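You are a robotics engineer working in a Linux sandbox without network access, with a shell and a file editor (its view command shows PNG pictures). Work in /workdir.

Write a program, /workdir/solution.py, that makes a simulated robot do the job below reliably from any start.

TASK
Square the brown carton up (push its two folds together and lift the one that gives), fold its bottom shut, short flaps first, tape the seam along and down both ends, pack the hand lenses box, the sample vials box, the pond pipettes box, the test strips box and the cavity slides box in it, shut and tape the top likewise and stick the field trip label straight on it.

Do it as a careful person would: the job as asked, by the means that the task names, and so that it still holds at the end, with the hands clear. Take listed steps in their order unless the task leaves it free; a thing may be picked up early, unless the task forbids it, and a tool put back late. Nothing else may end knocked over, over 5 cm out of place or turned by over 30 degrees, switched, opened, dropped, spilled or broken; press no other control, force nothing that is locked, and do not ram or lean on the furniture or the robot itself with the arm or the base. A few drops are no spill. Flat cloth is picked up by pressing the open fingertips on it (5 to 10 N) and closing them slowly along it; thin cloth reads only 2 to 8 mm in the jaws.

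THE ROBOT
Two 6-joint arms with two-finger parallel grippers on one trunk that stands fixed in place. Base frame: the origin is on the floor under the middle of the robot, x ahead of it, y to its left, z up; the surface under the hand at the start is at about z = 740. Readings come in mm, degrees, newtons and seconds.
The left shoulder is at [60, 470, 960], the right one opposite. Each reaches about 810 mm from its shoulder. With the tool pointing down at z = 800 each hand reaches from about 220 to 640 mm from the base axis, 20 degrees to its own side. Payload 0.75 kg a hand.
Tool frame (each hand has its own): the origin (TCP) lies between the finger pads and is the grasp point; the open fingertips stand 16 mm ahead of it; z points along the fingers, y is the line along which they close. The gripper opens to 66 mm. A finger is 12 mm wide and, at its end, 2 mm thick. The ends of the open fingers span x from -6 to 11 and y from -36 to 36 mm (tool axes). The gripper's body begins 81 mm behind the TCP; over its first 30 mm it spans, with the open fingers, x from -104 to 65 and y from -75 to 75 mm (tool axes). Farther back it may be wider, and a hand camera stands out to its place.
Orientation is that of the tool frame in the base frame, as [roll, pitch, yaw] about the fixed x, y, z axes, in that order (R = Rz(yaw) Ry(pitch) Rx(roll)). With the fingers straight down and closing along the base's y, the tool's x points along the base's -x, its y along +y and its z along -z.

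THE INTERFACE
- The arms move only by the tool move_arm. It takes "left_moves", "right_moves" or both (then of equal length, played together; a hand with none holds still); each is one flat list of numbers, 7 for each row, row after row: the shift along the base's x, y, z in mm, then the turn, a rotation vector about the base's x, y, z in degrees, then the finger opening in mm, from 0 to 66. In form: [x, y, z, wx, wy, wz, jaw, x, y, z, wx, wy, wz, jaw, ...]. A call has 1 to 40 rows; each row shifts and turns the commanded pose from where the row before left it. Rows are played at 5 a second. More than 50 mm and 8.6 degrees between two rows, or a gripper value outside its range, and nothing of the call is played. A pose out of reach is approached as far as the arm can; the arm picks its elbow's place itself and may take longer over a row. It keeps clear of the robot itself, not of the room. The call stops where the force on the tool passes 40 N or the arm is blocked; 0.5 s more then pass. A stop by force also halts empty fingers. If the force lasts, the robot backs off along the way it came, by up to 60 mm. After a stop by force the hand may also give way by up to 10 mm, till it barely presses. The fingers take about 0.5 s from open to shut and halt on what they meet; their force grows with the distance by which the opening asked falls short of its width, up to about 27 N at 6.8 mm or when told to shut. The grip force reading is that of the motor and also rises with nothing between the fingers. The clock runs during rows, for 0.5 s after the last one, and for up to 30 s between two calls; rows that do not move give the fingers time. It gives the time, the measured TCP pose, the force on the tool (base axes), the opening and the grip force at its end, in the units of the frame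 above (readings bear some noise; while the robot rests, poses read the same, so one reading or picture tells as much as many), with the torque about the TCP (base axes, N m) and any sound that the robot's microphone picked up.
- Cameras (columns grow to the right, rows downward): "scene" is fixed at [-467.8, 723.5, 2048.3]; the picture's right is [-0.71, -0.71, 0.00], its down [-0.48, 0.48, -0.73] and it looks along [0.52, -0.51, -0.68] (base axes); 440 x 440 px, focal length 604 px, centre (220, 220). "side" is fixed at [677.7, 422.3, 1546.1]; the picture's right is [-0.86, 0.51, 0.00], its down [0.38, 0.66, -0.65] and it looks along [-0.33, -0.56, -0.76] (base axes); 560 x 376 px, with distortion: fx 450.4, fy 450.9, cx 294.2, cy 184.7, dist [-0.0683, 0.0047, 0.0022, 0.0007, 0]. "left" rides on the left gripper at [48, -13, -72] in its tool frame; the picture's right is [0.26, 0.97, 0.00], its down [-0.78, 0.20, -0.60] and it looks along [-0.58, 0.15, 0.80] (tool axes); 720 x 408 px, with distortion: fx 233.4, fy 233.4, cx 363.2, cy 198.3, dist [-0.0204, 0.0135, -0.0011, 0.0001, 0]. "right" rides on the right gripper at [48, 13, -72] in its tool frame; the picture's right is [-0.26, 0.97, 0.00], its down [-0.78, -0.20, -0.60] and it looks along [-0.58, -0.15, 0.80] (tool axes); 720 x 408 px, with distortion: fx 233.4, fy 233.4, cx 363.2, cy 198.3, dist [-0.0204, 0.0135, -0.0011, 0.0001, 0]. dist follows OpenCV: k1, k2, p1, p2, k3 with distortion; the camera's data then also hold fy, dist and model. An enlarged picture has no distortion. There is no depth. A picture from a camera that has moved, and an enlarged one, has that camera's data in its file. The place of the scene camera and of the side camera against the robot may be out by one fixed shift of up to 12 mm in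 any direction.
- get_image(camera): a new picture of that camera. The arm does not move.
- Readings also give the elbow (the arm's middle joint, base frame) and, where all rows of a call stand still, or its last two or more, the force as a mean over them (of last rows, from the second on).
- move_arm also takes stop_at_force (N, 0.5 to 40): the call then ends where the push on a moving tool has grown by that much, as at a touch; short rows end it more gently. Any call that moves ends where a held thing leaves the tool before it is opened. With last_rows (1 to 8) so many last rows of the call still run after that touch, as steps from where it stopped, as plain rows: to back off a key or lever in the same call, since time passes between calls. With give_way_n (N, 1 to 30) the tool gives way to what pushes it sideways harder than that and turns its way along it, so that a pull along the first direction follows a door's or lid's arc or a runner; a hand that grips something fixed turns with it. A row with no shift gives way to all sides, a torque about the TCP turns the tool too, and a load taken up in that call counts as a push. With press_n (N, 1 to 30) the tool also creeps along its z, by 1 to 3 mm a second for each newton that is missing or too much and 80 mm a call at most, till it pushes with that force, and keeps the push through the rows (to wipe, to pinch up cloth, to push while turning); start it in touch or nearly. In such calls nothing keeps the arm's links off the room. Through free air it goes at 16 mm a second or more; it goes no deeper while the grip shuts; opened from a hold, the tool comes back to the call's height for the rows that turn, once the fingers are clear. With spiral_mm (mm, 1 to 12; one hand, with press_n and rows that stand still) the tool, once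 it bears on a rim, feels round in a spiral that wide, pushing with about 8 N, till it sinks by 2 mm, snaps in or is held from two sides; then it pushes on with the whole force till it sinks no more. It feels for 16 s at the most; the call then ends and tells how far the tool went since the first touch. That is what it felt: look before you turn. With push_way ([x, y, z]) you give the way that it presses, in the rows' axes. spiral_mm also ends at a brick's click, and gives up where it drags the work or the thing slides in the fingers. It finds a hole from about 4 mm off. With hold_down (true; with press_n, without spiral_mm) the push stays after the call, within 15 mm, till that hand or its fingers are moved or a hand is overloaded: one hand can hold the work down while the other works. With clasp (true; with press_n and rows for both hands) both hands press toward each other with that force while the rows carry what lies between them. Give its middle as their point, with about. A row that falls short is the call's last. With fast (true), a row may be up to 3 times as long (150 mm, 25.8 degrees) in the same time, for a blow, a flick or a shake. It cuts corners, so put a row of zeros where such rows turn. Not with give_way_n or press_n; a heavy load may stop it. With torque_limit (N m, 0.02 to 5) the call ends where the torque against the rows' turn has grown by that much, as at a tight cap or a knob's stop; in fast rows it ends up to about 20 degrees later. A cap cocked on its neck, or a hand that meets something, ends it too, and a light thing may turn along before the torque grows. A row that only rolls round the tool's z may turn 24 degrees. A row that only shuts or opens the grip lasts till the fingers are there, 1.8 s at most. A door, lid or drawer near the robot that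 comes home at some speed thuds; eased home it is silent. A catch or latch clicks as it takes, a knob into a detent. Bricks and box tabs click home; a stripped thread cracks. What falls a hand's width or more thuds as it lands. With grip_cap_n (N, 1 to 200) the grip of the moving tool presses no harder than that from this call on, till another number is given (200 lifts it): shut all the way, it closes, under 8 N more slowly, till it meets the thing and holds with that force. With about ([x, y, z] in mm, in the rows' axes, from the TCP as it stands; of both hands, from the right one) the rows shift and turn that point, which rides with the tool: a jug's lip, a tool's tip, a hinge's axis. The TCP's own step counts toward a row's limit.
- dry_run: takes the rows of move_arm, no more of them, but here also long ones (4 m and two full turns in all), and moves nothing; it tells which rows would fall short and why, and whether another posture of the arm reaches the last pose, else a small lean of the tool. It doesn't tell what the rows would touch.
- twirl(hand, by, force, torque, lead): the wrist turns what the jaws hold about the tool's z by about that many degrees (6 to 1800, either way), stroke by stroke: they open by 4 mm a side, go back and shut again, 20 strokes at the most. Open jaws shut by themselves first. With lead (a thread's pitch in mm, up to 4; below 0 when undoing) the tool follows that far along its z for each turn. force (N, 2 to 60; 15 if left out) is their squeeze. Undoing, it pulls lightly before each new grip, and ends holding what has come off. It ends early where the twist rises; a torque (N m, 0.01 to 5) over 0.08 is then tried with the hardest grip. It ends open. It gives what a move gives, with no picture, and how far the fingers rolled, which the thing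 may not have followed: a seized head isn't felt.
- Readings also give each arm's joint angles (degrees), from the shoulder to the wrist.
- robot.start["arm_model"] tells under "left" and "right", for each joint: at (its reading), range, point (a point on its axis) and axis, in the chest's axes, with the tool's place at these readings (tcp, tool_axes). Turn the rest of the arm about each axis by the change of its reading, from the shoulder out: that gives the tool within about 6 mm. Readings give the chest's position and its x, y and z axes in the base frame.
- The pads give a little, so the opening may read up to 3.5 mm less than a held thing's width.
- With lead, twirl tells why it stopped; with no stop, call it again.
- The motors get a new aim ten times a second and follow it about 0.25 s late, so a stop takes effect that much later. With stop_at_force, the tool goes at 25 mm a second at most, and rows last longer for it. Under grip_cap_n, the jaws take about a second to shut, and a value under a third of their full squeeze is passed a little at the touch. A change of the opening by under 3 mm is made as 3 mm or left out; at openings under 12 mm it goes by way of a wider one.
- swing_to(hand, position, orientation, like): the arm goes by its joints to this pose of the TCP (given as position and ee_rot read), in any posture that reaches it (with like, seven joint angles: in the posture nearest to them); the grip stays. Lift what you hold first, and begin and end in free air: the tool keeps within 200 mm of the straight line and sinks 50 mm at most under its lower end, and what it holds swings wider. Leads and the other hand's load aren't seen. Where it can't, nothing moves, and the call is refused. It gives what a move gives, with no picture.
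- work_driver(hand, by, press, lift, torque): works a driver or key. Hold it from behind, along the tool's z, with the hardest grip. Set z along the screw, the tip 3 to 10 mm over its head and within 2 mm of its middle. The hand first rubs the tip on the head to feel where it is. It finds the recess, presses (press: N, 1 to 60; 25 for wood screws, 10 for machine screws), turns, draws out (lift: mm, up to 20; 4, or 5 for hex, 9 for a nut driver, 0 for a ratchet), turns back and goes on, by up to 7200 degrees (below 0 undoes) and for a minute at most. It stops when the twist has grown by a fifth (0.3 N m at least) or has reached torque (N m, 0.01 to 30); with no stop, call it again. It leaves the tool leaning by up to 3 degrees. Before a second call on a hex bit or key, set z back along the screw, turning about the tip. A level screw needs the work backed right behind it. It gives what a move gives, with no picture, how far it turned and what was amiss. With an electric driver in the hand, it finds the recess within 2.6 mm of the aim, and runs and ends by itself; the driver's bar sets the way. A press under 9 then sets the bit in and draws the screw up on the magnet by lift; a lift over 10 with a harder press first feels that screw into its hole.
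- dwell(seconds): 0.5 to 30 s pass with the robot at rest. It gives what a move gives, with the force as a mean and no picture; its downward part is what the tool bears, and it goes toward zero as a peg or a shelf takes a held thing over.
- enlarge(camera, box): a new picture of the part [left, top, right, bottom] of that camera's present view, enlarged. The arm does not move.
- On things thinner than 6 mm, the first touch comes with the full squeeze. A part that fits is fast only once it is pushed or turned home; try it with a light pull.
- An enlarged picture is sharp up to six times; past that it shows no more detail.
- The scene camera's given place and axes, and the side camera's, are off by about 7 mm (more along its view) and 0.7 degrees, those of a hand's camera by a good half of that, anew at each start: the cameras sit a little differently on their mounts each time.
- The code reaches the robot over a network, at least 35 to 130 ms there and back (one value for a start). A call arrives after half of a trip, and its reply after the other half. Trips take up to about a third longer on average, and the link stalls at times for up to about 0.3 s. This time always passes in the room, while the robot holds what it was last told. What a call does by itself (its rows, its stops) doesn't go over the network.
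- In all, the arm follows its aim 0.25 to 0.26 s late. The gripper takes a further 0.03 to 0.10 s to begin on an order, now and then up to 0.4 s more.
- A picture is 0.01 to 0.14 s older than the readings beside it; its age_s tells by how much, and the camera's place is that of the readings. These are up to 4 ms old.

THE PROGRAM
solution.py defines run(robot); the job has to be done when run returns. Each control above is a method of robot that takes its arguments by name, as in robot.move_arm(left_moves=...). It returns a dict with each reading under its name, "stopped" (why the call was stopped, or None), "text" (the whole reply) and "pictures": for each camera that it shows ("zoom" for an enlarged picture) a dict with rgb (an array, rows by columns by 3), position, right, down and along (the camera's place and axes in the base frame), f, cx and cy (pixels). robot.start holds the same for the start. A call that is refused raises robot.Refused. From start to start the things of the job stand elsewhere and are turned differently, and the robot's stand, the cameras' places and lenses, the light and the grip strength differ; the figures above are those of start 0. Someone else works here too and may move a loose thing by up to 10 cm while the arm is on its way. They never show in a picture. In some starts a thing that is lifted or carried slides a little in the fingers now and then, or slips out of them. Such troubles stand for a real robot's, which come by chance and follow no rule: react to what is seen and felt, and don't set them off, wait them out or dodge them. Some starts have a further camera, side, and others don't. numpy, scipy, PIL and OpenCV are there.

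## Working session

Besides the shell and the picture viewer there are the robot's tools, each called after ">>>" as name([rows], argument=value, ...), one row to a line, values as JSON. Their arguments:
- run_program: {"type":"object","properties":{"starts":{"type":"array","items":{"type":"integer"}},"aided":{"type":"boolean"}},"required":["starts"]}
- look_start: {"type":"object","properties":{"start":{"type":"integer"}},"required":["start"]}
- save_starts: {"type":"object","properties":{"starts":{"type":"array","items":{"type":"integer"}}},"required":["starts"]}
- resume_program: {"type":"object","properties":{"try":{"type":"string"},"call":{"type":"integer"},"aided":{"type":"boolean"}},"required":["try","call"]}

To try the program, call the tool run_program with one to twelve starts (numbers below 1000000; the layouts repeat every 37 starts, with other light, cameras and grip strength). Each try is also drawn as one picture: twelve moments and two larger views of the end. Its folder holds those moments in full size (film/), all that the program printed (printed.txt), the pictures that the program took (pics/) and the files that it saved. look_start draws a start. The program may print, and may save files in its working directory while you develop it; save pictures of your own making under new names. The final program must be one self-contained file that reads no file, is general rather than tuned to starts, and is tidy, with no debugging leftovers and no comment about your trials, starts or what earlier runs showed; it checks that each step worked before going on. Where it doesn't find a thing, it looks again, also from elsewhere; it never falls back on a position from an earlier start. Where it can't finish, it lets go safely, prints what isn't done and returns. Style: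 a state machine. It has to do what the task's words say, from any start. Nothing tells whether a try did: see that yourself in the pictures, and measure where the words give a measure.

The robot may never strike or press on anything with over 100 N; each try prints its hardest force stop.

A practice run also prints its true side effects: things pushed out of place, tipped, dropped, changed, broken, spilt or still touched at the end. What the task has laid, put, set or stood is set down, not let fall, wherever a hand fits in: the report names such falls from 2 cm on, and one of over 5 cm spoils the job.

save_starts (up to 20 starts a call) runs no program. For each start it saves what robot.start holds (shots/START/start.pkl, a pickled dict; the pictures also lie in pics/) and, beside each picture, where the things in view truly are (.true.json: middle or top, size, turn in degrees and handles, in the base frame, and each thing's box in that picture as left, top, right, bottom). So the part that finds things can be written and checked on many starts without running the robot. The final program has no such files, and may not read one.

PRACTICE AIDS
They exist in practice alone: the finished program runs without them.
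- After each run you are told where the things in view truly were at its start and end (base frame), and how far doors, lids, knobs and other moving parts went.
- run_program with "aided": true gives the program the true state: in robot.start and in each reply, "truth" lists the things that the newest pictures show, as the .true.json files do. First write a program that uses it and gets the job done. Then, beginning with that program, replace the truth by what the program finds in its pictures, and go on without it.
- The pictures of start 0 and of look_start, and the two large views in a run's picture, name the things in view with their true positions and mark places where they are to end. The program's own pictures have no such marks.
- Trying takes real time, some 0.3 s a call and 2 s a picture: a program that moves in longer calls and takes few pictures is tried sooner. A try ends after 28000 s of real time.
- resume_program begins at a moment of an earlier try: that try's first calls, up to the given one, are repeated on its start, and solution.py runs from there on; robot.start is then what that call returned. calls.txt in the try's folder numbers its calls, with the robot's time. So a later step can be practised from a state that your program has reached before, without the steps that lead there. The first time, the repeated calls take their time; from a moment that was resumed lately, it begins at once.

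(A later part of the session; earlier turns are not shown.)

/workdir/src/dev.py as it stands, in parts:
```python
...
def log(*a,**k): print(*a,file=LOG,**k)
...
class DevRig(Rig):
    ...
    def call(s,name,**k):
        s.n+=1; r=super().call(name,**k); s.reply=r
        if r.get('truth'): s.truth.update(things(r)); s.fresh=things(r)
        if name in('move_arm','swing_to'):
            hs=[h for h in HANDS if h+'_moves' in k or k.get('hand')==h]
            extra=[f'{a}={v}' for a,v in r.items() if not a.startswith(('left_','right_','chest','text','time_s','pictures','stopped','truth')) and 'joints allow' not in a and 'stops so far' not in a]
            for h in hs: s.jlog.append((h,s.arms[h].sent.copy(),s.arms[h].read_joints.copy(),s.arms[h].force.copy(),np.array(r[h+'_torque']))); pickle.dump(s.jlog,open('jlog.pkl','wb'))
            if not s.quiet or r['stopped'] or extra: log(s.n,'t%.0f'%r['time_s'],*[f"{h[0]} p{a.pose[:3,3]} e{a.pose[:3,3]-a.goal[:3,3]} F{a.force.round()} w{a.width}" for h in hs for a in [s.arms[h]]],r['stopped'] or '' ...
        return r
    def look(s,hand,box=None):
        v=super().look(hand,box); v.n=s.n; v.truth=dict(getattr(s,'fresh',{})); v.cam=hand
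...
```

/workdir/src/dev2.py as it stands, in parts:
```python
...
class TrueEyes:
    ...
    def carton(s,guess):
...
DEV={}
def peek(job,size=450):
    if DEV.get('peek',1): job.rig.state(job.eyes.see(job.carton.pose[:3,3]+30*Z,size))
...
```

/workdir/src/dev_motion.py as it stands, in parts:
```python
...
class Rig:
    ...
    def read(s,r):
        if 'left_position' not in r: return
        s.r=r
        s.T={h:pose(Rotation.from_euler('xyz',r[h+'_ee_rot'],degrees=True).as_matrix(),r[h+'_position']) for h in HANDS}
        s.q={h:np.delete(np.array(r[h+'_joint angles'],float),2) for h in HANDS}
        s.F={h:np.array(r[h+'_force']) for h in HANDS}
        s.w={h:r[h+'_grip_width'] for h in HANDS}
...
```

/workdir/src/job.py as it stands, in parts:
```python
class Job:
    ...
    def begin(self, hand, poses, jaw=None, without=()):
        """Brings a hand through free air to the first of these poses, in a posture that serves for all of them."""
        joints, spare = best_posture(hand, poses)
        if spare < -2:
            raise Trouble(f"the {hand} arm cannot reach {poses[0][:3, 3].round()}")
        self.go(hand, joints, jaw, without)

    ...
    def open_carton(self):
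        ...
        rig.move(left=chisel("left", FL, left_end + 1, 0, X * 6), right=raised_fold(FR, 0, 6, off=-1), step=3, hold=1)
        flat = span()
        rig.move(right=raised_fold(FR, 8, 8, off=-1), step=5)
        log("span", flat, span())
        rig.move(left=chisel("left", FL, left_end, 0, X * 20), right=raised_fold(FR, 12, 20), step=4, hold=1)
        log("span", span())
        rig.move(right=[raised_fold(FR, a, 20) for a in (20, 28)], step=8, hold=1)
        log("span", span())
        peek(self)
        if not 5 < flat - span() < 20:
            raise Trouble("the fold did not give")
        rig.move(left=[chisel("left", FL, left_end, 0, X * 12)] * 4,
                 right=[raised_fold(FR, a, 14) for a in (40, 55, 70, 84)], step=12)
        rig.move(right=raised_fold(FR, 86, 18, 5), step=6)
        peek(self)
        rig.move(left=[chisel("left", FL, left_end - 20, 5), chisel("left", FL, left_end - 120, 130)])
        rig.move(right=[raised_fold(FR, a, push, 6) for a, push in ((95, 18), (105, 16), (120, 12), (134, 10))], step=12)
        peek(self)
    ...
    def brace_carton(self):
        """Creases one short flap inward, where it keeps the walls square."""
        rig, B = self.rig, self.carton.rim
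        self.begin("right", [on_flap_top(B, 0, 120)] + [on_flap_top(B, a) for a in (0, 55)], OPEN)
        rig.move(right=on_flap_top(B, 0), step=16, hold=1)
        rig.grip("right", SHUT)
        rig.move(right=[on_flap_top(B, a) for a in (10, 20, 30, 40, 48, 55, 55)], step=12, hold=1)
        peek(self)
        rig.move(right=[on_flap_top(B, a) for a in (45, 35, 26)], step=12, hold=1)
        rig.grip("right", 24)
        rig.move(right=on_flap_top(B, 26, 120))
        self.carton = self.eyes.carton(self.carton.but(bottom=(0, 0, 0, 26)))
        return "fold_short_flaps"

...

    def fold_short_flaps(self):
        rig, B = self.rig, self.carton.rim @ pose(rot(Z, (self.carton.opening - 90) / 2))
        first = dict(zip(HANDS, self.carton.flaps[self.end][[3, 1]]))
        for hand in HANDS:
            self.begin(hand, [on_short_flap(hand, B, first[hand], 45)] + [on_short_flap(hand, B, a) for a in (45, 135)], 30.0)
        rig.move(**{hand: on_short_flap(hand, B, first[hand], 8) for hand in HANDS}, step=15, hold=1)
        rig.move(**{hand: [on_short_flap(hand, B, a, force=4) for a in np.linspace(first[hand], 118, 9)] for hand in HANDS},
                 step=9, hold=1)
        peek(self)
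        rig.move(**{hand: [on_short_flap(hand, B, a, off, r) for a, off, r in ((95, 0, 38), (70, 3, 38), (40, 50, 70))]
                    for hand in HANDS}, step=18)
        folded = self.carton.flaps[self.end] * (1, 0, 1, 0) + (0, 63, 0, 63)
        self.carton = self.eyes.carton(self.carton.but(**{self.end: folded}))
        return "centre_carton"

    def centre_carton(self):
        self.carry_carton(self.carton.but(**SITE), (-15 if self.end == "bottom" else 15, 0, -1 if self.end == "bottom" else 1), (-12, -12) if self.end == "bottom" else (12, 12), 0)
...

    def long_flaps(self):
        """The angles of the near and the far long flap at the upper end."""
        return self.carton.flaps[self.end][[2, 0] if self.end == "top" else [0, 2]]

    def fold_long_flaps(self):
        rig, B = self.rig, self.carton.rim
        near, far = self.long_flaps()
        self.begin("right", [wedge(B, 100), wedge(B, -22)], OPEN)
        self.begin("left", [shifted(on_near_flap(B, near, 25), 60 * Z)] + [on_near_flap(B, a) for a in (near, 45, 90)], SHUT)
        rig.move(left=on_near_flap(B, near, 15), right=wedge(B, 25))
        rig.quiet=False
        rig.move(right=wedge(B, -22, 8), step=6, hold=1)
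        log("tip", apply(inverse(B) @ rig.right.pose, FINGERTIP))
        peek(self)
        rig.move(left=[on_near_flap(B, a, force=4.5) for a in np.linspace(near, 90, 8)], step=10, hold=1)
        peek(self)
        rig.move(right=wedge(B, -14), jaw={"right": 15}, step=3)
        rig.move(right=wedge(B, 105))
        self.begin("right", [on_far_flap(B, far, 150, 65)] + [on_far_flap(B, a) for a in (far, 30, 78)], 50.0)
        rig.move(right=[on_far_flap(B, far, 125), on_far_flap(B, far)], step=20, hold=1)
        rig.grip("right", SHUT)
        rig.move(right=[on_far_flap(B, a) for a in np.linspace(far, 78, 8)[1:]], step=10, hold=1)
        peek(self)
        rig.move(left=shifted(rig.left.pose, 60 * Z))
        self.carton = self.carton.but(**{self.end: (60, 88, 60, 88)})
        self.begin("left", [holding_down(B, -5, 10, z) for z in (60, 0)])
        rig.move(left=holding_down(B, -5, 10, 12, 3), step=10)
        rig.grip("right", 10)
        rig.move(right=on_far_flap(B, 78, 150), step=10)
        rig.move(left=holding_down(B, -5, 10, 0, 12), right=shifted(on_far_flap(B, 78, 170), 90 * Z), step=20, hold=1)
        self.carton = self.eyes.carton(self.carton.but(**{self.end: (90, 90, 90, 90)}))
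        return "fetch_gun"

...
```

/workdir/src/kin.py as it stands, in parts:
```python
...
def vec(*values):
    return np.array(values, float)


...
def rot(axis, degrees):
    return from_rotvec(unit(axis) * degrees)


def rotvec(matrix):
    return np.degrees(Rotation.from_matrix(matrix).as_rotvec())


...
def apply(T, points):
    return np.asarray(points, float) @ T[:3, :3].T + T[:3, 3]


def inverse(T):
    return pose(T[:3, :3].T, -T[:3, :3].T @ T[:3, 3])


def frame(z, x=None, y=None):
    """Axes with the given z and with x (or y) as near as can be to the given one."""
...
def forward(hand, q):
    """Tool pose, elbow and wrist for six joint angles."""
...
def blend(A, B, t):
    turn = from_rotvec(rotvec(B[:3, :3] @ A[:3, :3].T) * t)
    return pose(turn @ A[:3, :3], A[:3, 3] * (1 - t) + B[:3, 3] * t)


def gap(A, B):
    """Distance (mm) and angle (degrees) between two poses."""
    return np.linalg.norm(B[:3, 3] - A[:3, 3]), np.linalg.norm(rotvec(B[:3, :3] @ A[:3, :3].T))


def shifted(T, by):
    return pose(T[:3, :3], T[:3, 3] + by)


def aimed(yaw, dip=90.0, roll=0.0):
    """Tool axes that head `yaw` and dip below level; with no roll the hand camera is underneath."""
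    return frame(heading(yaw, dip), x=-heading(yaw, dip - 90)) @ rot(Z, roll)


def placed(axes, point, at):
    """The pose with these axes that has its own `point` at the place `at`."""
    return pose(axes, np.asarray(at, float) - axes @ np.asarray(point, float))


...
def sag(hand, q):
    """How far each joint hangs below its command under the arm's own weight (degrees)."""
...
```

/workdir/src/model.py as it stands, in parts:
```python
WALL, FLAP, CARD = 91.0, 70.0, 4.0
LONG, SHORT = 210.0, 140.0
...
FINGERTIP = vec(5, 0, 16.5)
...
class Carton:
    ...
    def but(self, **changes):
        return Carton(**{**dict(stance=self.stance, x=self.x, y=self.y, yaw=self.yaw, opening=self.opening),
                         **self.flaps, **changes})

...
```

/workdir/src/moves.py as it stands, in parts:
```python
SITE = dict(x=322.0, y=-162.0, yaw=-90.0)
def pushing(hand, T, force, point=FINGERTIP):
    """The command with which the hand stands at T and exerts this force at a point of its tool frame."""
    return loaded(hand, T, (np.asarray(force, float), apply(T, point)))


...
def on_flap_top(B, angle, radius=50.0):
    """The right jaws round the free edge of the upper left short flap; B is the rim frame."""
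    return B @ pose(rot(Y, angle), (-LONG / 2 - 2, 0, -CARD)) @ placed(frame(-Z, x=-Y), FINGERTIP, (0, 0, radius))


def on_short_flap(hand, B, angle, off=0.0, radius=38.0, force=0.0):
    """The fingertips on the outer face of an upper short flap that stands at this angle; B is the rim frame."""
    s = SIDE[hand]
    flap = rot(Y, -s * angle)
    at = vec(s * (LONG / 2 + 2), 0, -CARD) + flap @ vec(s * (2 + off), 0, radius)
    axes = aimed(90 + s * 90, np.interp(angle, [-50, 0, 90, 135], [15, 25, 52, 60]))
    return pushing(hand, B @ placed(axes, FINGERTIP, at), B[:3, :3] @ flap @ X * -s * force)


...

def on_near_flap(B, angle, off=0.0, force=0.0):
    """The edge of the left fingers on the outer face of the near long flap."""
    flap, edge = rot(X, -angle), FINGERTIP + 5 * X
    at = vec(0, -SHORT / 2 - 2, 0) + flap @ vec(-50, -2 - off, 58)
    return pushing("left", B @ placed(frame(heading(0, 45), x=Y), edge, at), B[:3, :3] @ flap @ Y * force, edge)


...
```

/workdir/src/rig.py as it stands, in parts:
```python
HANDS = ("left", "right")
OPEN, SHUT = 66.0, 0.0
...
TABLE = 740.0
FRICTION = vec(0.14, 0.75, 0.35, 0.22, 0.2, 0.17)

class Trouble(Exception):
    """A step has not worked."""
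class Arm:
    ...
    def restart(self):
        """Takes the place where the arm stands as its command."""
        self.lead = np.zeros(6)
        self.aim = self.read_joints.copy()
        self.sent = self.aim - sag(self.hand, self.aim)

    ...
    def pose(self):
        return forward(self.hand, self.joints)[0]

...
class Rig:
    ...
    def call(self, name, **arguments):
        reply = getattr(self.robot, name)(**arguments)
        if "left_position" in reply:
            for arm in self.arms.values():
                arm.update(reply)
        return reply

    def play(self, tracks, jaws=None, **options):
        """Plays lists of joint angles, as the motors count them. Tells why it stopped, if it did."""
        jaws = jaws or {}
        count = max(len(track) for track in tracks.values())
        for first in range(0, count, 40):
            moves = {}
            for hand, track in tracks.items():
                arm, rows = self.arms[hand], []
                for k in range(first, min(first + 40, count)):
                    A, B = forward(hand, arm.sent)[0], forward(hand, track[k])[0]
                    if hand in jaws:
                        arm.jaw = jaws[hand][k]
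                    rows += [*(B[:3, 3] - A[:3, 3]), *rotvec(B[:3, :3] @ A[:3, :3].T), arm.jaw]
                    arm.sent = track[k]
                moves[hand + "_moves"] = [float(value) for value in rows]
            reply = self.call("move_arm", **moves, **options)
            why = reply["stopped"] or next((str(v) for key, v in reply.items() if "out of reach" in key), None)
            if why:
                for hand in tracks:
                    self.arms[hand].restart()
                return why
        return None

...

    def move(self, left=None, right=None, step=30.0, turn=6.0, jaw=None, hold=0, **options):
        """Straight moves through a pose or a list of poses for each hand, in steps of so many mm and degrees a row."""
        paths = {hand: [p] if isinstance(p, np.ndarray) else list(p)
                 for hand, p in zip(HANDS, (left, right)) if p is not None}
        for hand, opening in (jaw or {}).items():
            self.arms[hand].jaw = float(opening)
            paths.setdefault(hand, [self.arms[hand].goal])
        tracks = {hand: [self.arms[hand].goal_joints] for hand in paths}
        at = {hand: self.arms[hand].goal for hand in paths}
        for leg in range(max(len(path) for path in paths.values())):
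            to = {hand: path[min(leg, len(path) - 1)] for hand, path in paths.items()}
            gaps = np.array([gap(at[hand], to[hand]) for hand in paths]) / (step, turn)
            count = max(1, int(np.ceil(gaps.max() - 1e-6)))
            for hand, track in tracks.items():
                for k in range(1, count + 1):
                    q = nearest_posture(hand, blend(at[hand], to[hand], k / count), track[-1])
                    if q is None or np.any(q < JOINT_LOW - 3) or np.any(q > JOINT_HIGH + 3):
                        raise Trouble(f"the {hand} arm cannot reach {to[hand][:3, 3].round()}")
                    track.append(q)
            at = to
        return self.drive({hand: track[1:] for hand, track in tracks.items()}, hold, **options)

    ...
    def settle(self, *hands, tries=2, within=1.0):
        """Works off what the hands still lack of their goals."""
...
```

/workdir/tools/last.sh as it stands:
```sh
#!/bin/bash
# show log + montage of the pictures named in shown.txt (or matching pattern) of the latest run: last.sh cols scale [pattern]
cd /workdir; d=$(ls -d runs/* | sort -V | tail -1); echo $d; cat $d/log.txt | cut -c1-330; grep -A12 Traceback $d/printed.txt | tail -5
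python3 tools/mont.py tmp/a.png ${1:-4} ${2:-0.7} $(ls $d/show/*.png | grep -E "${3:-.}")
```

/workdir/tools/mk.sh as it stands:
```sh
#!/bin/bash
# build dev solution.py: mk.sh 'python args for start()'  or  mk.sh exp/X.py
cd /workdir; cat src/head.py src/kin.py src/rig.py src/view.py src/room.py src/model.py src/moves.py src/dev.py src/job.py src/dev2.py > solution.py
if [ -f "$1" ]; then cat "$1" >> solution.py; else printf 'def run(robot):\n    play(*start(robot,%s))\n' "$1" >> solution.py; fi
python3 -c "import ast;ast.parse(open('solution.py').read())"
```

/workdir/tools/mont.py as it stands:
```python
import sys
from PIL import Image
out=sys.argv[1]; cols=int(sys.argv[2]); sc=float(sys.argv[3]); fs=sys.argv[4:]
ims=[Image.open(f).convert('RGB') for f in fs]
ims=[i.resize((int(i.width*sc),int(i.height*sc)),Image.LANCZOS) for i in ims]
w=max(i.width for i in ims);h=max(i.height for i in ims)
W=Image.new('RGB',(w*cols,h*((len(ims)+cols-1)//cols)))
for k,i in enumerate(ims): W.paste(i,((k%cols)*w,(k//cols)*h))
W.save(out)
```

>>> resume_program(try="061_start8", call=84, aided=true)

```text
start 8: the program crashed; ended at 184 s after 24 calls; force stops 1, the hardest at 40 N; side effects: none; picture: runs/062_start8/film.png
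truly, at the start (base frame, mm): brown carton middle [390.0, -133.0, 743.0], turned -90.0 degrees; hand lenses box middle [283.0, 62.0, 756.0], turned -134.0 degrees; brown carton inside top [350.0, -133.0, 815.0], turned -90.0 degrees; sample vials box middle [438.0, 75.0, 757.0], turned 179.0 degrees; pond pipettes box middle [421.0, 240.0, 754.0], turned -88.0 degrees; test strips box middle [286.0, 250.0, 753.0], turned -109.0 degrees; cavity slides box middle [590.0, 115.0, 751.0], turned 120.0 degrees; field trip label middle [598.0, -108.0, 815.0], turned -90.0 degrees; brown carton back wall middle [390.0, -273.0, 752.0], turned to 178.0 degrees (shut 90.0, open 0.0); brown carton back top flap middle [471.0, -273.0, 752.0], turned to 0.0 degrees (shut 90.0, open 0.0); brown carton front top flap middle [471.0, -133.0, 743.0], turned to 0.0 degrees (shut 90.0, open 0.0); brown carton left wall middle [390.0, -98.0, 750.0], turned to 2.0 degrees (shut 90.0, open 0.0); brown carton back bottom flap middle [309.0, -273.0, 752.0], turned to 0.0 degrees (shut 90.0, open 0.0); brown carton left top flap middle [467.0, -98.0, 750.0], turned to 0.0 degrees (shut 90.0, open 0.0); brown carton front bottom flap middle [309.0, -133.0, 743.0], turned to 0.0 degrees (shut 90.0, open 0.0); brown carton left bottom flap middle [313.0, -98.0, 750.0], turned to 0.0 degrees (shut 90.0, open 0.0)
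truly, at the end (base frame, mm): brown carton middle [248.0, -157.0, 858.0], turned -88.0 degrees; hand lenses box middle [283.0, 62.0, 756.0], turned -134.0 degrees; brown carton inside top [320.0, -155.0, 898.0], turned -88.0 degrees; sample vials box middle [438.0, 75.0, 757.0], turned 179.0 degrees; pond pipettes box middle [421.0, 240.0, 754.0], turned -88.0 degrees; test strips box middle [286.0, 250.0, 753.0], turned -109.0 degrees; cavity slides box middle [590.0, 115.0, 751.0], turned 120.0 degrees; field trip label middle [598.0, -108.0, 815.0], turned -90.0 degrees; brown carton back bottom flap middle [393.0, -161.0, 939.0], turned to -0.8 degrees (shut 90.0, open 0.0); brown carton right bottom flap middle [324.0, -238.0, 923.0], turned to 49.7 degrees (shut 90.0, open 0.0); brown carton left bottom flap middle [317.0, -78.0, 924.0], turned to 47.2 degrees (shut 90.0, open 0.0); brown carton front bottom flap middle [248.0, -157.0, 939.0], turned to -1.3 degrees (shut 90.0, open 0.0); brown carton back wall middle [392.0, -161.0, 858.0], turned to 93.4 degrees (shut 90.0, open 0.0); brown carton right wall middle [323.0, -265.0, 858.0], turned to 86.6 degrees (shut 90.0, open 0.0); brown carton left wall middle [317.0, -52.0, 858.0], turned to 86.6 degrees (shut 90.0, open 0.0); brown carton back top flap middle [390.0, -161.0, 777.0], turned to 2.6 degrees (shut 90.0, open 0.0)
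truly, parts that move: brown carton back wall turns from 90 (shut) to 0 (open) degrees: 178 at the start, 90.1 to 178 on the way, 93.4 at the end; brown carton back top flap turns from 90 (shut) to 0 (open) degrees: 0 at the start, 0 to 2.6 on the way, 2.6 at the end; brown carton front top flap turns from 90 (shut) to 0 (open) degrees: 0 at the start, 0 to 0.4 on the way, 0.3 at the end; brown carton left wall turns from 90 (shut) to 0 (open) degrees: 2 at the start, 2 to 89.9 on the way, 86.6 at the end; brown carton back bottom flap turns from 90 (shut) to 0 (open) degrees: 0 at the start, -0.8 to 0 on the way, -0.8 at the end; brown carton left top flap turns from 90 (shut) to 0 (open) degrees: 0 at the start, 0 to 0 on the way, 0 at the end; brown carton front bottom flap turns from 90 (shut) to 0 (open) degrees: 0 at the start, -1.4 to 0.1 on the way, -1.3 at the end; brown carton left bottom flap turns from 90 (shut) to 0 (open) degrees: 0 at the start, -0.5 to 78 on the way, 47.2 at the end
Traceback (most recent call last):
  File "solution.py", line 1089, in run
    play(*start(robot,'061_start8',84))
    ~~~~^^^^^^^^^^^^^^^^^^^^^^^^^^^^^^^
  File "solution.py", line 1085, in play
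    try: job.run(state)
         ~~~~~~~^^^^^^^
  File "solution.py", line 1018, in run
    state = getattr(self, state)()
  File "solution.py", line 972, in fold_long_flaps
    self.begin("left", [shifted(on_near_flap(B, near, 25), 60 * Z)] + [on_near_flap(B, a) for a in (near, 45, 90)], SHUT)
    ~~~~~~~~~~^^^^^^^^^^^^^^^^^^^^^^^^^^^^^^^^^^^^^^^^^^^^^^^^^^^^^^^^^^^^^^^^^^^^^^^^^^^^^^^^^^^^^^^^^^^^^^^^^^^^^^^^^^^
  File "solution.py", line 840, in begin
    self.go(hand, joints, jaw, without)
    ~~~~~~~^^^^^^^^^^^^^^^^^^^^^^^^^^^^
  File "solution.py", line 831, in go
    why = self.rig.sweep(hand, find_way(hand, arm.goal_joints, joints, on_tool, blocks), jaw)
  File "solution.py", line 333, in sweep
    return self.drive({hand: track})
           ~~~~~~~~~~^^^^^^^^^^^^^^^
  File "solution.py", line 299, in drive
    return self.play(sent, jaws, **options)
           ~~~~~~~~~^^^^^^^^^^^^^^^^^^^^^^^
  File "solution.py", line 279, in play
    reply = self.call("move_arm", **moves, **options)
  File "solution.py", line 762, in call
    s.n+=1; r=super().call(name,**k); s.reply=r
              ~~~~~~~~~~~~^^^^^^^^^^
  File "solution.py", line 258, in call
    reply = getattr(self.robot, name)(**arguments)
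Refused: row 8 steps farther than a row can; nothing moved
```

```bash
cd /workdir; tools/last.sh 4 0.7
```

```text
runs/062_start8
== fold_short_flaps 84
88 t142 l p[350.1 -80.  926.4] e[16.9 -2.1 33.7] F[  7. -12.   2.] w30.2 r p[ 355.8 -237.5  924.7] e[16.8  2.1 27.4] F[ 0. -0. -2.] w30.5 stopped in row 19 (right hand): the force on the tool passed its limit at 40 N (the readings are from after the stop); the commanded pose is now the measured one
   TRUTH {'brown carton': ([289.0, -167.0, 858.0], -80.0, 90)} Bb=-1 Bw=92 Fb=-1 Lb=77 Lw=88 Rb=84 Rt=-0 Rw=88
   TRUTH {'brown carton': ([276.0, -164.0, 858.0], -81.0, 90)} Bb=-1 Bw=93 Fb=-1 Lb=47 Lt=0 Lw=87 Rb=50 Rw=87
   CARTON bottom up [ 347.6 -156.5  -80.8] open 86.7 res [0.7 0.6 1. ] dz -0.3
== centre_carton 93
SAVED 93
   TRUTH {'brown carton': ([250.0, -158.0, 871.0], -88.0, 90)} Bw=93 Fb=-1 Lb=47 Lt=0 Lw=87 Rb=50 Rt=-0 Rw=87
   TRUTH {'brown carton': ([248.0, -157.0, 858.0], -88.0, 90)} Bb=-1 Bw=93 Lb=47 Lt=0 Lw=87 Rb=50 Rt=-0 Rw=87
   CARTON bottom up [ 320.2 -158.7  -88.4] open 86.6 res [0.6 0.9 1. ] dz -0.4
== fold_long_flaps 105
SAVED 105
  File "solution.py", line 1085, in play
    try: job.run(state)
         ~~~~~~~^^^^^^^
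  File "solution.py", line 1018, in run
    state = getattr(self, state)()
```

```bash
cd /workdir; python3 - <<'E'
p='src/rig.py'; s=open(p).read()
a=s.index('    def play('); b=s.index('    def move(')
s=s[:a]+'''    def play(self, tracks, **options):
        """Plays lists of joint angles, as the motors count them. Tells why it stopped, if it did."""
        arms, rows = [self.arms[hand] for hand in tracks], []
        last = np.array([arm.sent for arm in arms])
        for ends in map(np.array, zip(*tracks.values())):
            gaps = [gap(forward(hand, a)[0], forward(hand, b)[0]) for hand, a, b in zip(tracks, last, ends)]
            rows += list(np.linspace(last, ends, 2 + int(np.max(np.array(gaps) / LONGEST_ROW)))[1:])
            last = ends
        for first in range(0, len(rows), 40):
            moves = {hand + "_moves": [] for hand in tracks}
            for row in rows[first:first + 40]:
                for arm, q in zip(arms, row):
                    A, B = forward(arm.hand, arm.sent)[0], forward(arm.hand, q)[0]
                    step = *(B[:3, 3] - A[:3, 3]), *rotvec(B[:3, :3] @ A[:3, :3].T), arm.jaw
                    moves[arm.hand + "_moves"] += map(float, step)
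                    arm.sent = q
            reply = self.call("move_arm", **moves, **options)
            why = reply["stopped"] or next((str(v) for key, v in reply.items() if "out of reach" in key), None)
            if why:
                for arm in arms:
                    arm.restart()
                return why
        return None

    def drive(self, tracks, hold=0, **options):
        """Plays lists of true joint angles, each joint commanded ahead by what its friction costs."""
        sent = {}
        for hand, track in tracks.items():
            arm, rows = self.arms[hand], []
            last = arm.goal_joints
            for q in track + [track[-1]] * hold:
                arm.lead = np.clip(arm.lead + 2 * (q - last), -FRICTION, FRICTION)
                arm.aim, last = q - arm.offsets, q
                rows.append(arm.aim - sag(hand, q) + arm.lead)
            sent[hand] = rows
        return self.play(sent, **options)

'''+s[b:]
s=s.replace('FRICTION = vec(','LONGEST_ROW = 47.0, 8.2\nFRICTION = vec(')
open(p,'w').write(s)
p='src/moves.py'; s=open(p).read()
s=s.replace('''radius=38.0, force=0.0):''','''radius=38.0, force=0.0, shear=0.0):''')
s=s.replace('''at = vec(s * (LONG / 2 + 2), 0, -CARD) + flap''','''at = vec(s * (LONG / 2 + 2), s * LONG / 2 * np.radians(shear), -CARD) + flap''')
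open(p,'w').write(s)
p='src/job.py'; s=open(p).read()
a=s.index('    def fold_short_flaps'); b=s.index('        peek(self)\n        rig.move(**{hand: [on_short_flap(hand, B, a, off, r)')
s=s[:a]+'''    def fold_short_flaps(self):
        rig, shear = self.rig, 90 - self.carton.opening
        B = self.carton.rim @ pose(rot(Z, -shear))
        first = dict(zip(HANDS, self.carton.flaps[self.end][[3, 1]]))

        def folding(hand):
            return [on_short_flap(hand, B, first[hand] + t * (118 - first[hand]), force=1.5 + 4 * t,
                                  shear=shear * max(1 - 2.4 * t, -0.15)) for t in np.linspace(0, 1, 9)]

        for hand in HANDS:
            self.begin(hand, [on_short_flap(hand, B, first[hand], 45, shear=shear)] + folding(hand), 30.0)
        rig.move(**{hand: on_short_flap(hand, B, first[hand], 8, shear=shear) for hand in HANDS}, step=15, hold=1)
        rig.move(**{hand: folding(hand)[:5] for hand in HANDS}, step=9, hold=1)
        peek(self)
        rig.move(**{hand: folding(hand)[5:] for hand in HANDS}, step=9, hold=1)
'''+s[b:]
open(p,'w').write(s)
E
tools/mk.sh "'061_start8',84"
```

```text
(no output)
```

>>> resume_program(try="061_start8", call=84, aided=true)

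```text
start 8: the program ran to its end; ended at 241 s after 57 calls; force stops 2, the hardest at 42 N; side effects: pond gun is still touched; pond box front bottom is still touched; picture: runs/063_start8/film.png
truly, at the start (base frame, mm): brown carton middle [390.0, -133.0, 743.0], turned -90.0 degrees; hand lenses box middle [283.0, 62.0, 756.0], turned -134.0 degrees; brown carton inside top [350.0, -133.0, 815.0], turned -90.0 degrees; sample vials box middle [438.0, 75.0, 757.0], turned 179.0 degrees; pond pipettes box middle [421.0, 240.0, 754.0], turned -88.0 degrees; test strips box middle [286.0, 250.0, 753.0], turned -109.0 degrees; cavity slides box middle [590.0, 115.0, 751.0], turned 120.0 degrees; field trip label middle [598.0, -108.0, 815.0], turned -90.0 degrees; brown carton back wall middle [390.0, -273.0, 752.0], turned to 178.0 degrees (shut 90.0, open 0.0); brown carton back top flap middle [471.0, -273.0, 752.0], turned to 0.0 degrees (shut 90.0, open 0.0); brown carton front top flap middle [471.0, -133.0, 743.0], turned to 0.0 degrees (shut 90.0, open 0.0); brown carton left wall middle [390.0, -98.0, 750.0], turned to 2.0 degrees (shut 90.0, open 0.0); brown carton back bottom flap middle [309.0, -273.0, 752.0], turned to 0.0 degrees (shut 90.0, open 0.0); brown carton left top flap middle [467.0, -98.0, 750.0], turned to 0.0 degrees (shut 90.0, open 0.0); brown carton front bottom flap middle [309.0, -133.0, 743.0], turned to 0.0 degrees (shut 90.0, open 0.0); brown carton left bottom flap middle [313.0, -98.0, 750.0], turned to 0.0 degrees (shut 90.0, open 0.0)
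truly, at the end (base frame, mm): brown carton middle [309.0, -149.0, 857.0], turned -97.0 degrees; hand lenses box middle [283.0, 62.0, 756.0], turned -134.0 degrees; brown carton inside top [380.0, -158.0, 897.0], turned -97.0 degrees; sample vials box middle [438.0, 75.0, 757.0], turned 179.0 degrees; pond pipettes box middle [421.0, 240.0, 754.0], turned -88.0 degrees; test strips box middle [286.0, 250.0, 753.0], turned -109.0 degrees; cavity slides box middle [590.0, 115.0, 751.0], turned 120.0 degrees; field trip label middle [598.0, -108.0, 815.0], turned -90.0 degrees; brown carton front bottom flap middle [310.0, -149.0, 938.0], turned to 1.0 degrees (shut 90.0, open 0.0); brown carton left bottom flap middle [390.0, -78.0, 926.0], turned to 39.4 degrees (shut 90.0, open 0.0); brown carton right bottom flap middle [370.0, -244.0, 925.0], turned to 42.5 degrees (shut 90.0, open 0.0); red tape gun middle [475.0, -513.0, 977.0], turned 9.0 degrees; brown carton back bottom flap middle [451.0, -175.0, 939.0], turned to -1.4 degrees (shut 90.0, open 0.0); brown carton left wall middle [394.0, -56.0, 857.0], turned to 86.9 degrees (shut 90.0, open 0.0); brown carton right wall middle [366.0, -268.0, 857.0], turned to 86.9 degrees (shut 90.0, open 0.0); brown carton back wall middle [451.0, -175.0, 858.0], turned to 93.1 degrees (shut 90.0, open 0.0)
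truly, parts that move: brown carton back wall turns from 90 (shut) to 0 (open) degrees: 178 at the start, 88.9 to 178 on the way, 93.1 at the end; brown carton back top flap turns from 90 (shut) to 0 (open) degrees: 0 at the start, 0 to 1.6 on the way, 1 at the end; brown carton front top flap turns from 90 (shut) to 0 (open) degrees: 0 at the start, -20.5 to 0 on the way, -15.9 at the end; brown carton left wall turns from 90 (shut) to 0 (open) degrees: 2 at the start, 2 to 91.1 on the way, 86.9 at the end; brown carton back bottom flap turns from 90 (shut) to 0 (open) degrees: 0 at the start, -3.7 to 0.9 on the way, -1.4 at the end; brown carton left top flap turns from 90 (shut) to 0 (open) degrees: 0 at the start, 0 to 0 on the way, 0 at the end; brown carton front bottom flap turns from 90 (shut) to 0 (open) degrees: 0 at the start, -7 to 3.8 on the way, 1 at the end; brown carton left bottom flap turns from 90 (shut) to 0 (open) degrees: 0 at the start, 0 to 82.1 on the way, 39.4 at the end
```

```bash
cd /workdir; tools/last.sh 4 0.7
```

```text
runs/063_start8
== fold_short_flaps 84
   TRUTH {'brown carton': ([285.0, -159.0, 858.0], -83.0, 90)} Bb=-4 Bw=97 Fb=-7 Lb=59 Lt=0 Lw=83 Rb=46 Rw=83
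91 t143 l p[359.6 -78.2 923.8] e[18.5 -2.3 34. ] F[ 4. -5.  2.] w30.2 r p[ 350.1 -241.9  925.6] e[17.5 -1.1 29.6] F[3. 0. 3.] w30.5 stopped in row 9 (right hand): the force on the tool passed its limit at 42 N (the readings are from after the stop); the commanded pose is now the measured one
   TRUTH {'brown carton': ([296.0, -159.0, 858.0], -85.0, 90)} Bb=-2 Bw=93 Fb=-2 Lb=82 Lt=0 Lw=87 Rb=80 Rw=87
   TRUTH {'brown carton': ([279.0, -156.0, 858.0], -85.0, 90)} Bb=-2 Bw=94 Fb=-0 Lb=43 Lt=0 Lw=86 Rb=42 Rw=86
   CARTON bottom up [ 350.9 -154.3  -85. ] open 86.4 res [0.5 0.5 1. ] dz -0.3
== centre_carton 96
SAVED 96
   TRUTH {'brown carton': ([254.0, -159.0, 871.0], -91.0, 90)} Bw=89 Fb=-0 Lb=43 Lt=0 Lw=91 Rb=42 Rt=-0 Rw=91
   TRUTH {'brown carton': ([252.0, -159.0, 858.0], -90.0, 90)} Bw=90 Fb=-0 Lb=43 Lt=0 Lw=90 Rb=42 Rt=-0 Rw=90
   CARTON bottom up [ 324.  -160.   -90.6] open 89.6 res [0.4 0.4 1. ] dz -0.4
== fold_long_flaps 108
SAVED 108
113 t191 r p[ 355.  -158.9  895.5] e[3.7 3.6 8.9] F[ 1.  0. 18.] w66.1 
tip [ -1.7  23.5 -24. ]
   TRUTH {'brown carton': ([257.0, -150.0, 860.0], -89.0, 91)} Bb=-2 Bt=1 Bw=93 Fb=-0 Lb=43 Lw=87 Rb=34 Rw=87
116 t196 l p[ 297.1 -106.9  962.4] e[ -2.4 -10.9  53.7] F[-7. 13. 35.] w0.0 
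   TRUTH {'brown carton': ([304.0, -158.0, 854.0], -97.0, 90)} Bb=1 Bw=90 Fb=4 Ft=-20 Lb=39 Lw=90 Rb=38 Rw=90
119 t198 r p[ 348.3 -158.9  898.7] e[-4.5  1.4 -2.7] F[ 0.  1. -6.] w14.6 
120 t199 r p[ 350.2 -158.5 1016.9] e[-2.6  1.8 -3.5] F[ 1.  1. -4.] w14.6 
121 t204 r p[ 393.3 -328.4  964.4] e[-2.8 -0.5 -4.1] F[-1.  0.  2.] w49.8 
122 t206 r p[ 394.8 -262.9  952.4] e[-1.5 -1.  -3.1] F[-3. -3.  2.] w49.6 
123 t208 r p[ 394.3 -261.4  951.5] e[-2.1  0.6 -4. ] F[-0. -1.  2.] w0.0 
124 t211 r p[ 345.2 -262.6  913.8] e[ 0.5 -1.2 -0.9] F[ 4. -1.  8.] w0.0 
   TRUTH {'brown carton': ([304.0, -159.0, 854.0], -97.0, 90)} Bb=-1 Bw=90 Fb=4 Lb=39 Lw=90 Rb=63 Rt=1 Rw=90
127 t213 l p[ 296.1 -108.4 1018.1] e[-0.7  0.1 -3.7] F[ 1. -1. -4.] w0.0 
128 t219 l p[ 323.6 -151.   981. ] e[ 0.1  0.8 -0.8] F[-1. 17.  0.] w0.0 
129 t221 l p[ 330.3 -152.1  978.6] e[ 7.3 -1.2 51.8] F[-0.  4. 25.] w0.0 
130 t223 r p[ 344.1 -261.9  916. ] e[-0.6 -0.5  1.3] F[-2. -2.  4.] w9.0 
131 t225 r p[ 340.3 -327.   911.3] e[-3.8  0.4 -3.4] F[-4.  2.  4.] w10.1 
132 t226 l p[ 330.8 -154.   981. ] e[ 9.6 -6.7 87.2] F[ 1. -2.  2.] w0.3 r p[ 342.9 -340.8  980.6] e[ -0.9   6.7 -24.1] F[ 1. -1.  3.] w10.1 stopped in row 6 (left hand): the force on the tool passed its limit at 40 N (the readings are from after the stop); the commanded pose is now the measured one
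   TRUTH {'brown carton': ([310.0, -149.0, 856.0], -97.0, 89)} Bb=-1 Bw=93 Fb=1 Ft=-16 Lb=39 Lw=87 Rb=42 Rw=87
   CARTON bottom up [ 380.7 -161.9  -97.4] open 86.9 res [0.6 0.8 3.3] dz -1.5
== fetch_gun 134
SAVED 134
135 t230 r p[ 368.  -546.9  876. ] e[-2.3  2.5 -3. ] F[ 2. -0. -4.] w45.1 
136 t232 r p[ 368.4 -547.2  767. ] e[-1.8  2.2 -4. ] F[ 2. -0.  4.] w45.1 
137 t234 r p[ 367.7 -547.6  766.4] e[-2.5  1.8 -4.6] F[-3.  0.  4.] w21.6 
138 t239 r p[ 497.2 -526.3 1059.4] e[ -1.8   0.4 -12. ] F[-8.  1. -9.] w21.6 
   gun pivot [ 0.8  0.2 13.2] swing -29.1 pitch -0.1 w 21.6 roller [ 615.5 -540.6  858.5] carton [310.0, -149.0, 857.0]
140 t241 r p[ 443.8 -536.9 1063.1] e[-1.2 -0.7 -9.4] F[11. -1. -1.] w21.6 
   gun pivot [ 3.   0.4 14. ] swing 5.2 pitch -0.2 w 21.6 roller [ 522.5 -556.9  840.7] carton [309.0, -149.0, 857.0]
== tape_seam 141
SAVED 141
```

```bash
cd /workdir; cut -c1-200 runs/038_start8/log.txt; python3 tools/mont.py tmp/a.png 3 1.0 $(ls runs/063_start8/show/*.png | head -3)
```

```text
82 t129 l p[340.9  47.8 952. ] e[-1.   0.8 -4. ] F[ 2. -1. -5.] w29.7 r p[ 336.4 -286.1  955.1] e[ 0.3 -1.2 -0.9] F[ 7. -1. -4.] w30.0 
83 t130 l p[339.9   9.8 944. ] e[-1.4 -0.1 -5.1] F[-4.  6.  2.] w29.7 r p[ 336.1 -248.3  944.3] e[-0.6 -0.4 -4.8] F[-5. -2.  1.] w30.0 
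84 t131 l p[341.3   9.3 944.3] e[ 0.1 -0.6 -4.8] F[-1.  2.  0.] w29.7 r p[ 337.5 -247.6  944.9] e[ 0.8  0.3 -4.1] F[-2. -1. -4.] w30.0 
85 t131 l p[342.6   8.3 946.1] e[ 1.4 -1.6 -3. ] F[ 5. -4. -4.] w29.7 r p[ 337.8 -248.   949.3] e[ 1.1 -0.1  0.2] F[ 5. -0. -5.] w30.0 
   TRUTH {'brown carton': ([267.0, -116.0, 858.0], -91.0, 90)} Bb=0 Fb=0 Lb=0 Lt=0 Lw=88 Rb=-0 Rt=-0 Rw=88
SAVED 86
87 t134 l p[353.4 -19.2 940.5] e[12.8  9.8 -2.8] F[-4. 12.  3.] w29.7 r p[ 343.1 -215.6  944.5] e[ 5.7 -6.6  1.3] F[-2. -6. -2.] w30.0 
   TRUTH {'brown carton': ([268.0, -116.0, 858.0], -89.0, 90)} Bb=0 Bw=93 Fb=0 Lb=35 Lt=0 Lw=87 Rb=37 Rw=87
89 t135 l p[340.9  12.8 943.7] e[-0.4  1.2 -3.1] F[ 7. -7. -3.] w29.7 r p[ 337.1 -251.1  943.6] e[ 0.3 -1.5 -3.2] F[0. 1. 4.] w30.0 
   TRUTH {'brown carton': ([262.0, -117.0, 858.0], -87.0, 90)} Bb=0 Fb=0 Lb=14 Lt=0 Lw=84 Rb=15 Rt=-0 Rw=84
91 t138 l p[361.1 -36.5 928.9] e[20.8  9.9  9.6] F[-4. 15. 11.] w29.7 r p[ 352.  -200.9  928.7] e[14.2 -9.3  9.4] F[ -6. -13.  18.] w30.2 
   TRUTH {'brown carton': ([276.0, -117.0, 858.0], -87.0, 90)} Bb=-5 Bw=94 Fb=-3 Lb=70 Lw=86 Rb=74 Rt=-0 Rw=86
93 t140 l p[340.9 -19.3 944.1] e[ 0.2  0.2 -3.7] F[ 8. -8. -3.] w29.7 r p[ 338.2 -218.1  947.1] e[ 0.9  0.4 -0.6] F[ 6.  3. -2.] w30.0 
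   TRUTH {'brown carton': ([259.0, -120.0, 858.0], -86.0, 90)} Bb=-2 Bw=94 Fb=-1 Lb=34 Lt=0 Lw=86 Rb=37 Rw=86
95 t143 l p[336.4 -50.  907.9] e[-3.9 -4.2  4.6] F[-4.  5.  5.] w29.7 r p[ 342.3 -191.7  909.4] e[4.6 0.6 6.2] F[-5. -6. 14.] w30.0 
   TRUTH {'brown carton': ([263.0, -121.0, 858.0], -87.0, 90)} Bb=-1 Bw=93 Fb=1 Lb=108 Lt=0 Lw=87 Rb=108 Rw=87
97 t145 l p[341.3 -33.7 935.9] e[ 0.8  0.8 -3.2] F[  7. -10.  -3.] w29.7 r p[ 338.7 -203.5  937.5] e[ 1.2 -0.1 -1.6] F[ 8.  4. -3.] w30.0 
   TRUTH {'brown carton': ([263.0, -121.0, 858.0], -87.0, 90)} Bb=-1 Bw=93 Fb=1 Lb=57 Lt=0 Lw=87 Rb=62 Rw=87
99 t148 l p[340.7 -46.5 904.8] e[ 0.3 -6.3 12.9] F[-4.  6. 10.] w29.7 r p[ 347.4 -196.6  906.5] e[ 9.8  1.1 14.7] F[ -3. -10.  27.] w30.0 
   TRUTH {'brown carton': ([266.0, -120.0, 858.0], -87.0, 90)} Bb=-1 Bw=93 Fb=5 Lb=115 Lw=87 Rb=116 Rt=-0 Rw=87
101 t149 l p[339.6 -43.1 925.6] e[-0.7 -0.3 -2.9] F[  8. -11.  -3.] w29.7 r p[ 337.  -194.5  928.6] e[-0.7  0.6  0. ] F[ 6.  4. -1.] w30.0 
   TRUTH {'brown carton': ([266.0, -120.0, 858.0], -87.0, 90)} Bb=-2 Bw=93 Fb=1 Lb=81 Lt=0 Lw=87 Rb=79 Rw=87
103 t151 l p[ 343.2   16.8 1003.1] e[ 1.9  0.4 -2.4] F[ 7. -8. -2.] w29.7 r p[ 335.9 -255.2 1004.6] e[-0.7 -0.8 -0.8] F[ 6.  2. -2.] w30.0 
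   TRUTH {'brown carton': ([266.0, -120.0, 858.0], -87.0, 90)} Bb=-2 Bw=93 Fb=1 Lb=64 Lt=0 Lw=87 Rb=62 Rw=87
SAVED 105
```

View /workdir/tmp/a.png

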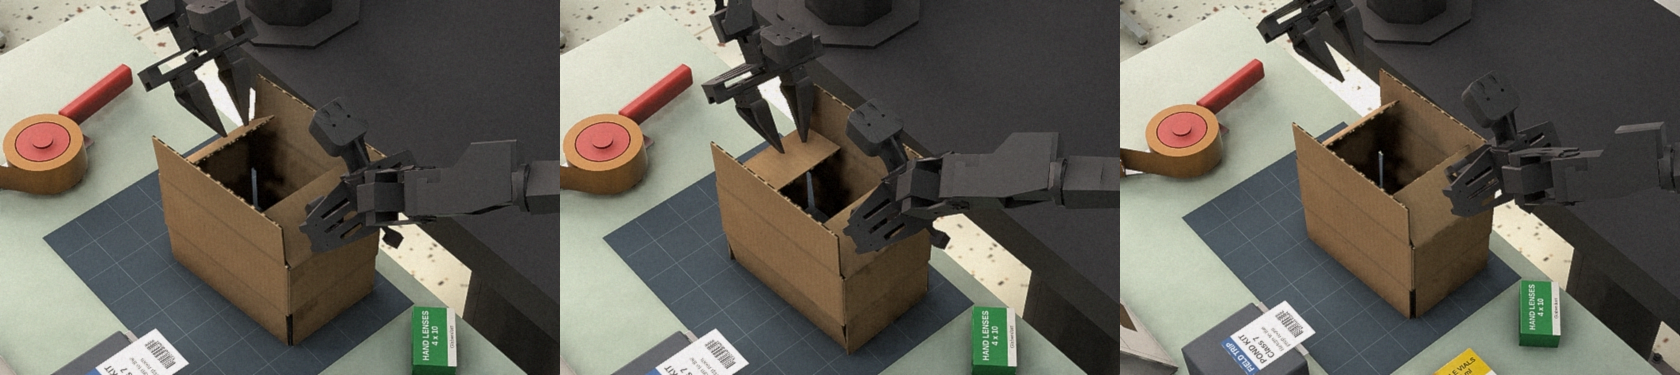

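```bash
cd /workdir; python3 - <<'E'
p='src/moves.py'; s=open(p).read()
a=s.index('def on_short_flap'); b=s.index('def on_near_flap')
s=s[:a]+'''def on_left_flap(B, angle, off=0.0, force=0.0):
    """The left fingertips on the outer face of the upper left short flap."""
    flap = rot(Y, angle)
    at = vec(-LONG / 2 - 2, 0, -CARD) + flap @ vec(-2 - off, 0, 46)
    axes = aimed(0, np.interp(angle, [-50, 0, 90], [15, 25, 42]))
    return pushing("left", B @ placed(axes, FINGERTIP, at), B[:3, :3] @ flap @ X * force)


def wedge(B, u, z, force=(0, 0, 0)):
    """The open right fingers, upright between the short flaps, with the right tip at this place."""
    tip = FINGERTIP - Y * OPEN / 2
    return pushing("right", B @ placed(rot(X, -10) @ frame(-Z, x=-Y), tip, (u, 19, z)), B[:3, :3] @ force, tip)


def on_right_flap(B, angle, off=0.0, force=0.0):
    """The right tip of the wedge on the upper right short flap: on its free edge while that leans outward."""
    flap = rot(Y, -angle)
    point = vec(2 + off, 0, FLAP if angle < 0 else FLAP - 18)
    u, _, z = vec(LONG / 2 + 2, 0, -CARD - 18 * (angle < 0)) + flap @ point
    return wedge(B, u, z, rot(Y, -max(angle, 0)) @ X * -force)


'''+s[b:]
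open(p,'w').write(s)
p='src/job.py'; s=open(p).read()
s=s.replace('''        rig.move(right=[on_flap_top(B, a) for a in (10, 20, 30, 40, 48, 55, 55)], step=12, hold=1)
        peek(self)
''','''        site = self.carton.but(**SITE).rim @ pose(None, -X * LONG / 2) @ pose(rot(Z, -6)) @ pose(None, X * LONG / 2)
        rig.move(right=[on_flap_top(blend(B, site, a / 55), a) for a in (10, 20, 30, 40, 48, 55, 55)], step=12, hold=1)
        B = site
        peek(self)
''')
a=s.index('    def fold_short_flaps'); b=s.index('    def long_flaps')
s=s[:a]+'''    def fold_short_flaps(self):
        rig, B = self.rig, self.carton.rim
        left, right = self.carton.flaps[self.end][[3, 1]]
        shares = np.linspace(0, 1, 10)
        lefts = [on_left_flap(B, a, force=np.interp(a - left, [0, 20], [0, 5])) for a in left + shares * (93 - left)]
        rights = [on_right_flap(B, a, force=np.interp(a - right, [0, 20], [0, 4.5])) for a in right + shares * (93 - right)]
        above = shifted(on_right_flap(B, right, 14), 50 * Z)
        self.begin("left", [on_left_flap(B, left, 45)] + lefts, 30.0)
        self.begin("right", [above] + rights + [wedge(B, OPEN / 2, -26)], OPEN)
        rig.move(left=on_left_flap(B, left, 6), right=on_right_flap(B, right, 6), step=15, hold=1)
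        rig.settle(*HANDS)
        rig.quiet=False
        rig.move(left=lefts[:5], right=rights[:5], step=9, hold=1)
        peek(self)
        rig.move(left=lefts[5:], right=rights[5:], step=9, hold=1)
        peek(self)
        rig.move(right=[wedge(B, 42, -8, -5 * Z), wedge(B, OPEN / 2, -16, -5 * Z), wedge(B, OPEN / 2, -26, -6 * Z)], step=5, hold=1)
        log("tip", apply(inverse(B) @ rig.right.pose, FINGERTIP))
        peek(self)
        rig.move(left=[on_left_flap(B, 85, 10), shifted(on_left_flap(B, 60, 50), 40 * Z)], step=15)
        self.carton = self.eyes.carton(self.carton.but(**{self.end: self.carton.flaps[self.end] * (1, 0, 1, 0) + (0, 90, 0, 90)}))
        return "fold_long_flaps"

'''+s[b:]
a=s.index('        self.begin("right", [wedge(B, 100)'); b=s.index('        rig.move(left=[on_near_flap(B, a, force=4.5)')
s=s[:a]+'''        self.begin("left", [shifted(on_near_flap(B, near, 25), 60 * Z)] + [on_near_flap(B, a) for a in (near, 45, 90)], SHUT)
        rig.move(left=on_near_flap(B, near, 10))
'''+s[b:]
s=s.replace('''        rig.move(right=wedge(B, -14), jaw={"right": 15}, step=3)
        rig.move(right=wedge(B, 105))''','''        rig.move(right=wedge(B, OPEN / 2, -18), jaw={"right": 15}, step=3)
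        rig.move(right=wedge(B, OPEN / 2, 100))''')
open(p,'w').write(s)
p='src/dev.py'; s=open(p).read()
s=s.replace('''r['stopped'] or '',*extra)
''','''r['stopped'] or '',*extra)
            if r['stopped'] and 'stop_at_force' not in k and not DEV.get('goon'): raise Trouble('dev: stopped')
''')
open(p,'w').write(s)
E
tools/mk.sh "'057_start8',73,state='brace_carton',stop='fetch_gun'"
```

```text
(no output)
```

>>> resume_program(try="057_start8", call=73, aided=true)

```text
start 8: the program ran to its end; ended at 185 s after 49 calls; force stops 0; side effects: pond box back bottom is still touched; pond box front bottom is still touched; picture: runs/064_start8/film.png
truly, at the start (base frame, mm): brown carton middle [390.0, -133.0, 743.0], turned -90.0 degrees; hand lenses box middle [283.0, 62.0, 756.0], turned -134.0 degrees; brown carton inside top [350.0, -133.0, 815.0], turned -90.0 degrees; sample vials box middle [438.0, 75.0, 757.0], turned 179.0 degrees; pond pipettes box middle [421.0, 240.0, 754.0], turned -88.0 degrees; test strips box middle [286.0, 250.0, 753.0], turned -109.0 degrees; cavity slides box middle [590.0, 115.0, 751.0], turned 120.0 degrees; field trip label middle [598.0, -108.0, 815.0], turned -90.0 degrees; brown carton back wall middle [390.0, -273.0, 752.0], turned to 178.0 degrees (shut 90.0, open 0.0); brown carton back top flap middle [471.0, -273.0, 752.0], turned to 0.0 degrees (shut 90.0, open 0.0); brown carton front top flap middle [471.0, -133.0, 743.0], turned to 0.0 degrees (shut 90.0, open 0.0); brown carton left wall middle [390.0, -98.0, 750.0], turned to 2.0 degrees (shut 90.0, open 0.0); brown carton back bottom flap middle [309.0, -273.0, 752.0], turned to 0.0 degrees (shut 90.0, open 0.0); brown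 carton left top flap middle [467.0, -98.0, 750.0], turned to 0.0 degrees (shut 90.0, open 0.0); brown carton front bottom flap middle [309.0, -133.0, 743.0], turned to 0.0 degrees (shut 90.0, open 0.0); brown carton left bottom flap middle [313.0, -98.0, 750.0], turned to 0.0 degrees (shut 90.0, open 0.0)
truly, at the end (base frame, mm): brown carton middle [236.0, -165.0, 856.0], turned -87.0 degrees; hand lenses box middle [283.0, 62.0, 756.0], turned -134.0 degrees; brown carton inside top [307.0, -162.0, 897.0], turned -87.0 degrees; sample vials box middle [438.0, 75.0, 757.0], turned 179.0 degrees; pond pipettes box middle [421.0, 240.0, 754.0], turned -88.0 degrees; test strips box middle [286.0, 250.0, 753.0], turned -109.0 degrees; cavity slides box middle [590.0, 115.0, 751.0], turned 120.0 degrees; field trip label middle [598.0, -108.0, 815.0], turned -90.0 degrees; brown carton back bottom flap middle [344.0, -166.0, 908.0], turned to 82.0 degrees (shut 90.0, open 0.0); brown carton left bottom flap middle [302.0, -94.0, 899.0], turned to 89.4 degrees (shut 90.0, open 0.0); brown carton front bottom flap middle [270.0, -163.0, 909.0], turned to 78.7 degrees (shut 90.0, open 0.0); brown carton back wall middle [379.0, -165.0, 858.0], turned to 92.8 degrees (shut 90.0, open 0.0); brown carton right bottom flap middle [312.0, -236.0, 899.0], turned to 89.5 degrees (shut 90.0, open 0.0); brown carton left wall middle [303.0, -58.0, 857.0], turned to 87.2 degrees (shut 90.0, open 0.0); brown carton right wall middle [313.0, -272.0, 857.0], turned to 87.2 degrees (shut 90.0, open 0.0); brown carton back top flap middle [382.0, -164.0, 777.0], turned to -2.5 degrees (shut 90.0, open 0.0)
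truly, parts that move: brown carton back wall turns from 90 (shut) to 0 (open) degrees: 178 at the start, 90.1 to 178 on the way, 92.8 at the end; brown carton back top flap turns from 90 (shut) to 0 (open) degrees: 0 at the start, -2.5 to 3.3 on the way, -2.5 at the end; brown carton front top flap turns from 90 (shut) to 0 (open) degrees: 0 at the start, -0.6 to 1.5 on the way, -0.6 at the end; brown carton left wall turns from 90 (shut) to 0 (open) degrees: 2 at the start, 2 to 89.9 on the way, 87.2 at the end; brown carton back bottom flap turns from 90 (shut) to 0 (open) degrees: 0 at the start, -0.2 to 82 on the way, 82 at the end; brown carton left top flap turns from 90 (shut) to 0 (open) degrees: 0 at the start, 0 to 0 on the way, 0 at the end; brown carton front bottom flap turns from 90 (shut) to 0 (open) degrees: 0 at the start, -6.4 to 90.1 on the way, 78.7 at the end; brown carton left bottom flap turns from 90 (shut) to 0 (open) degrees: 0 at the start, -0.5 to 103.3 on the way, 89.4 at the end
```

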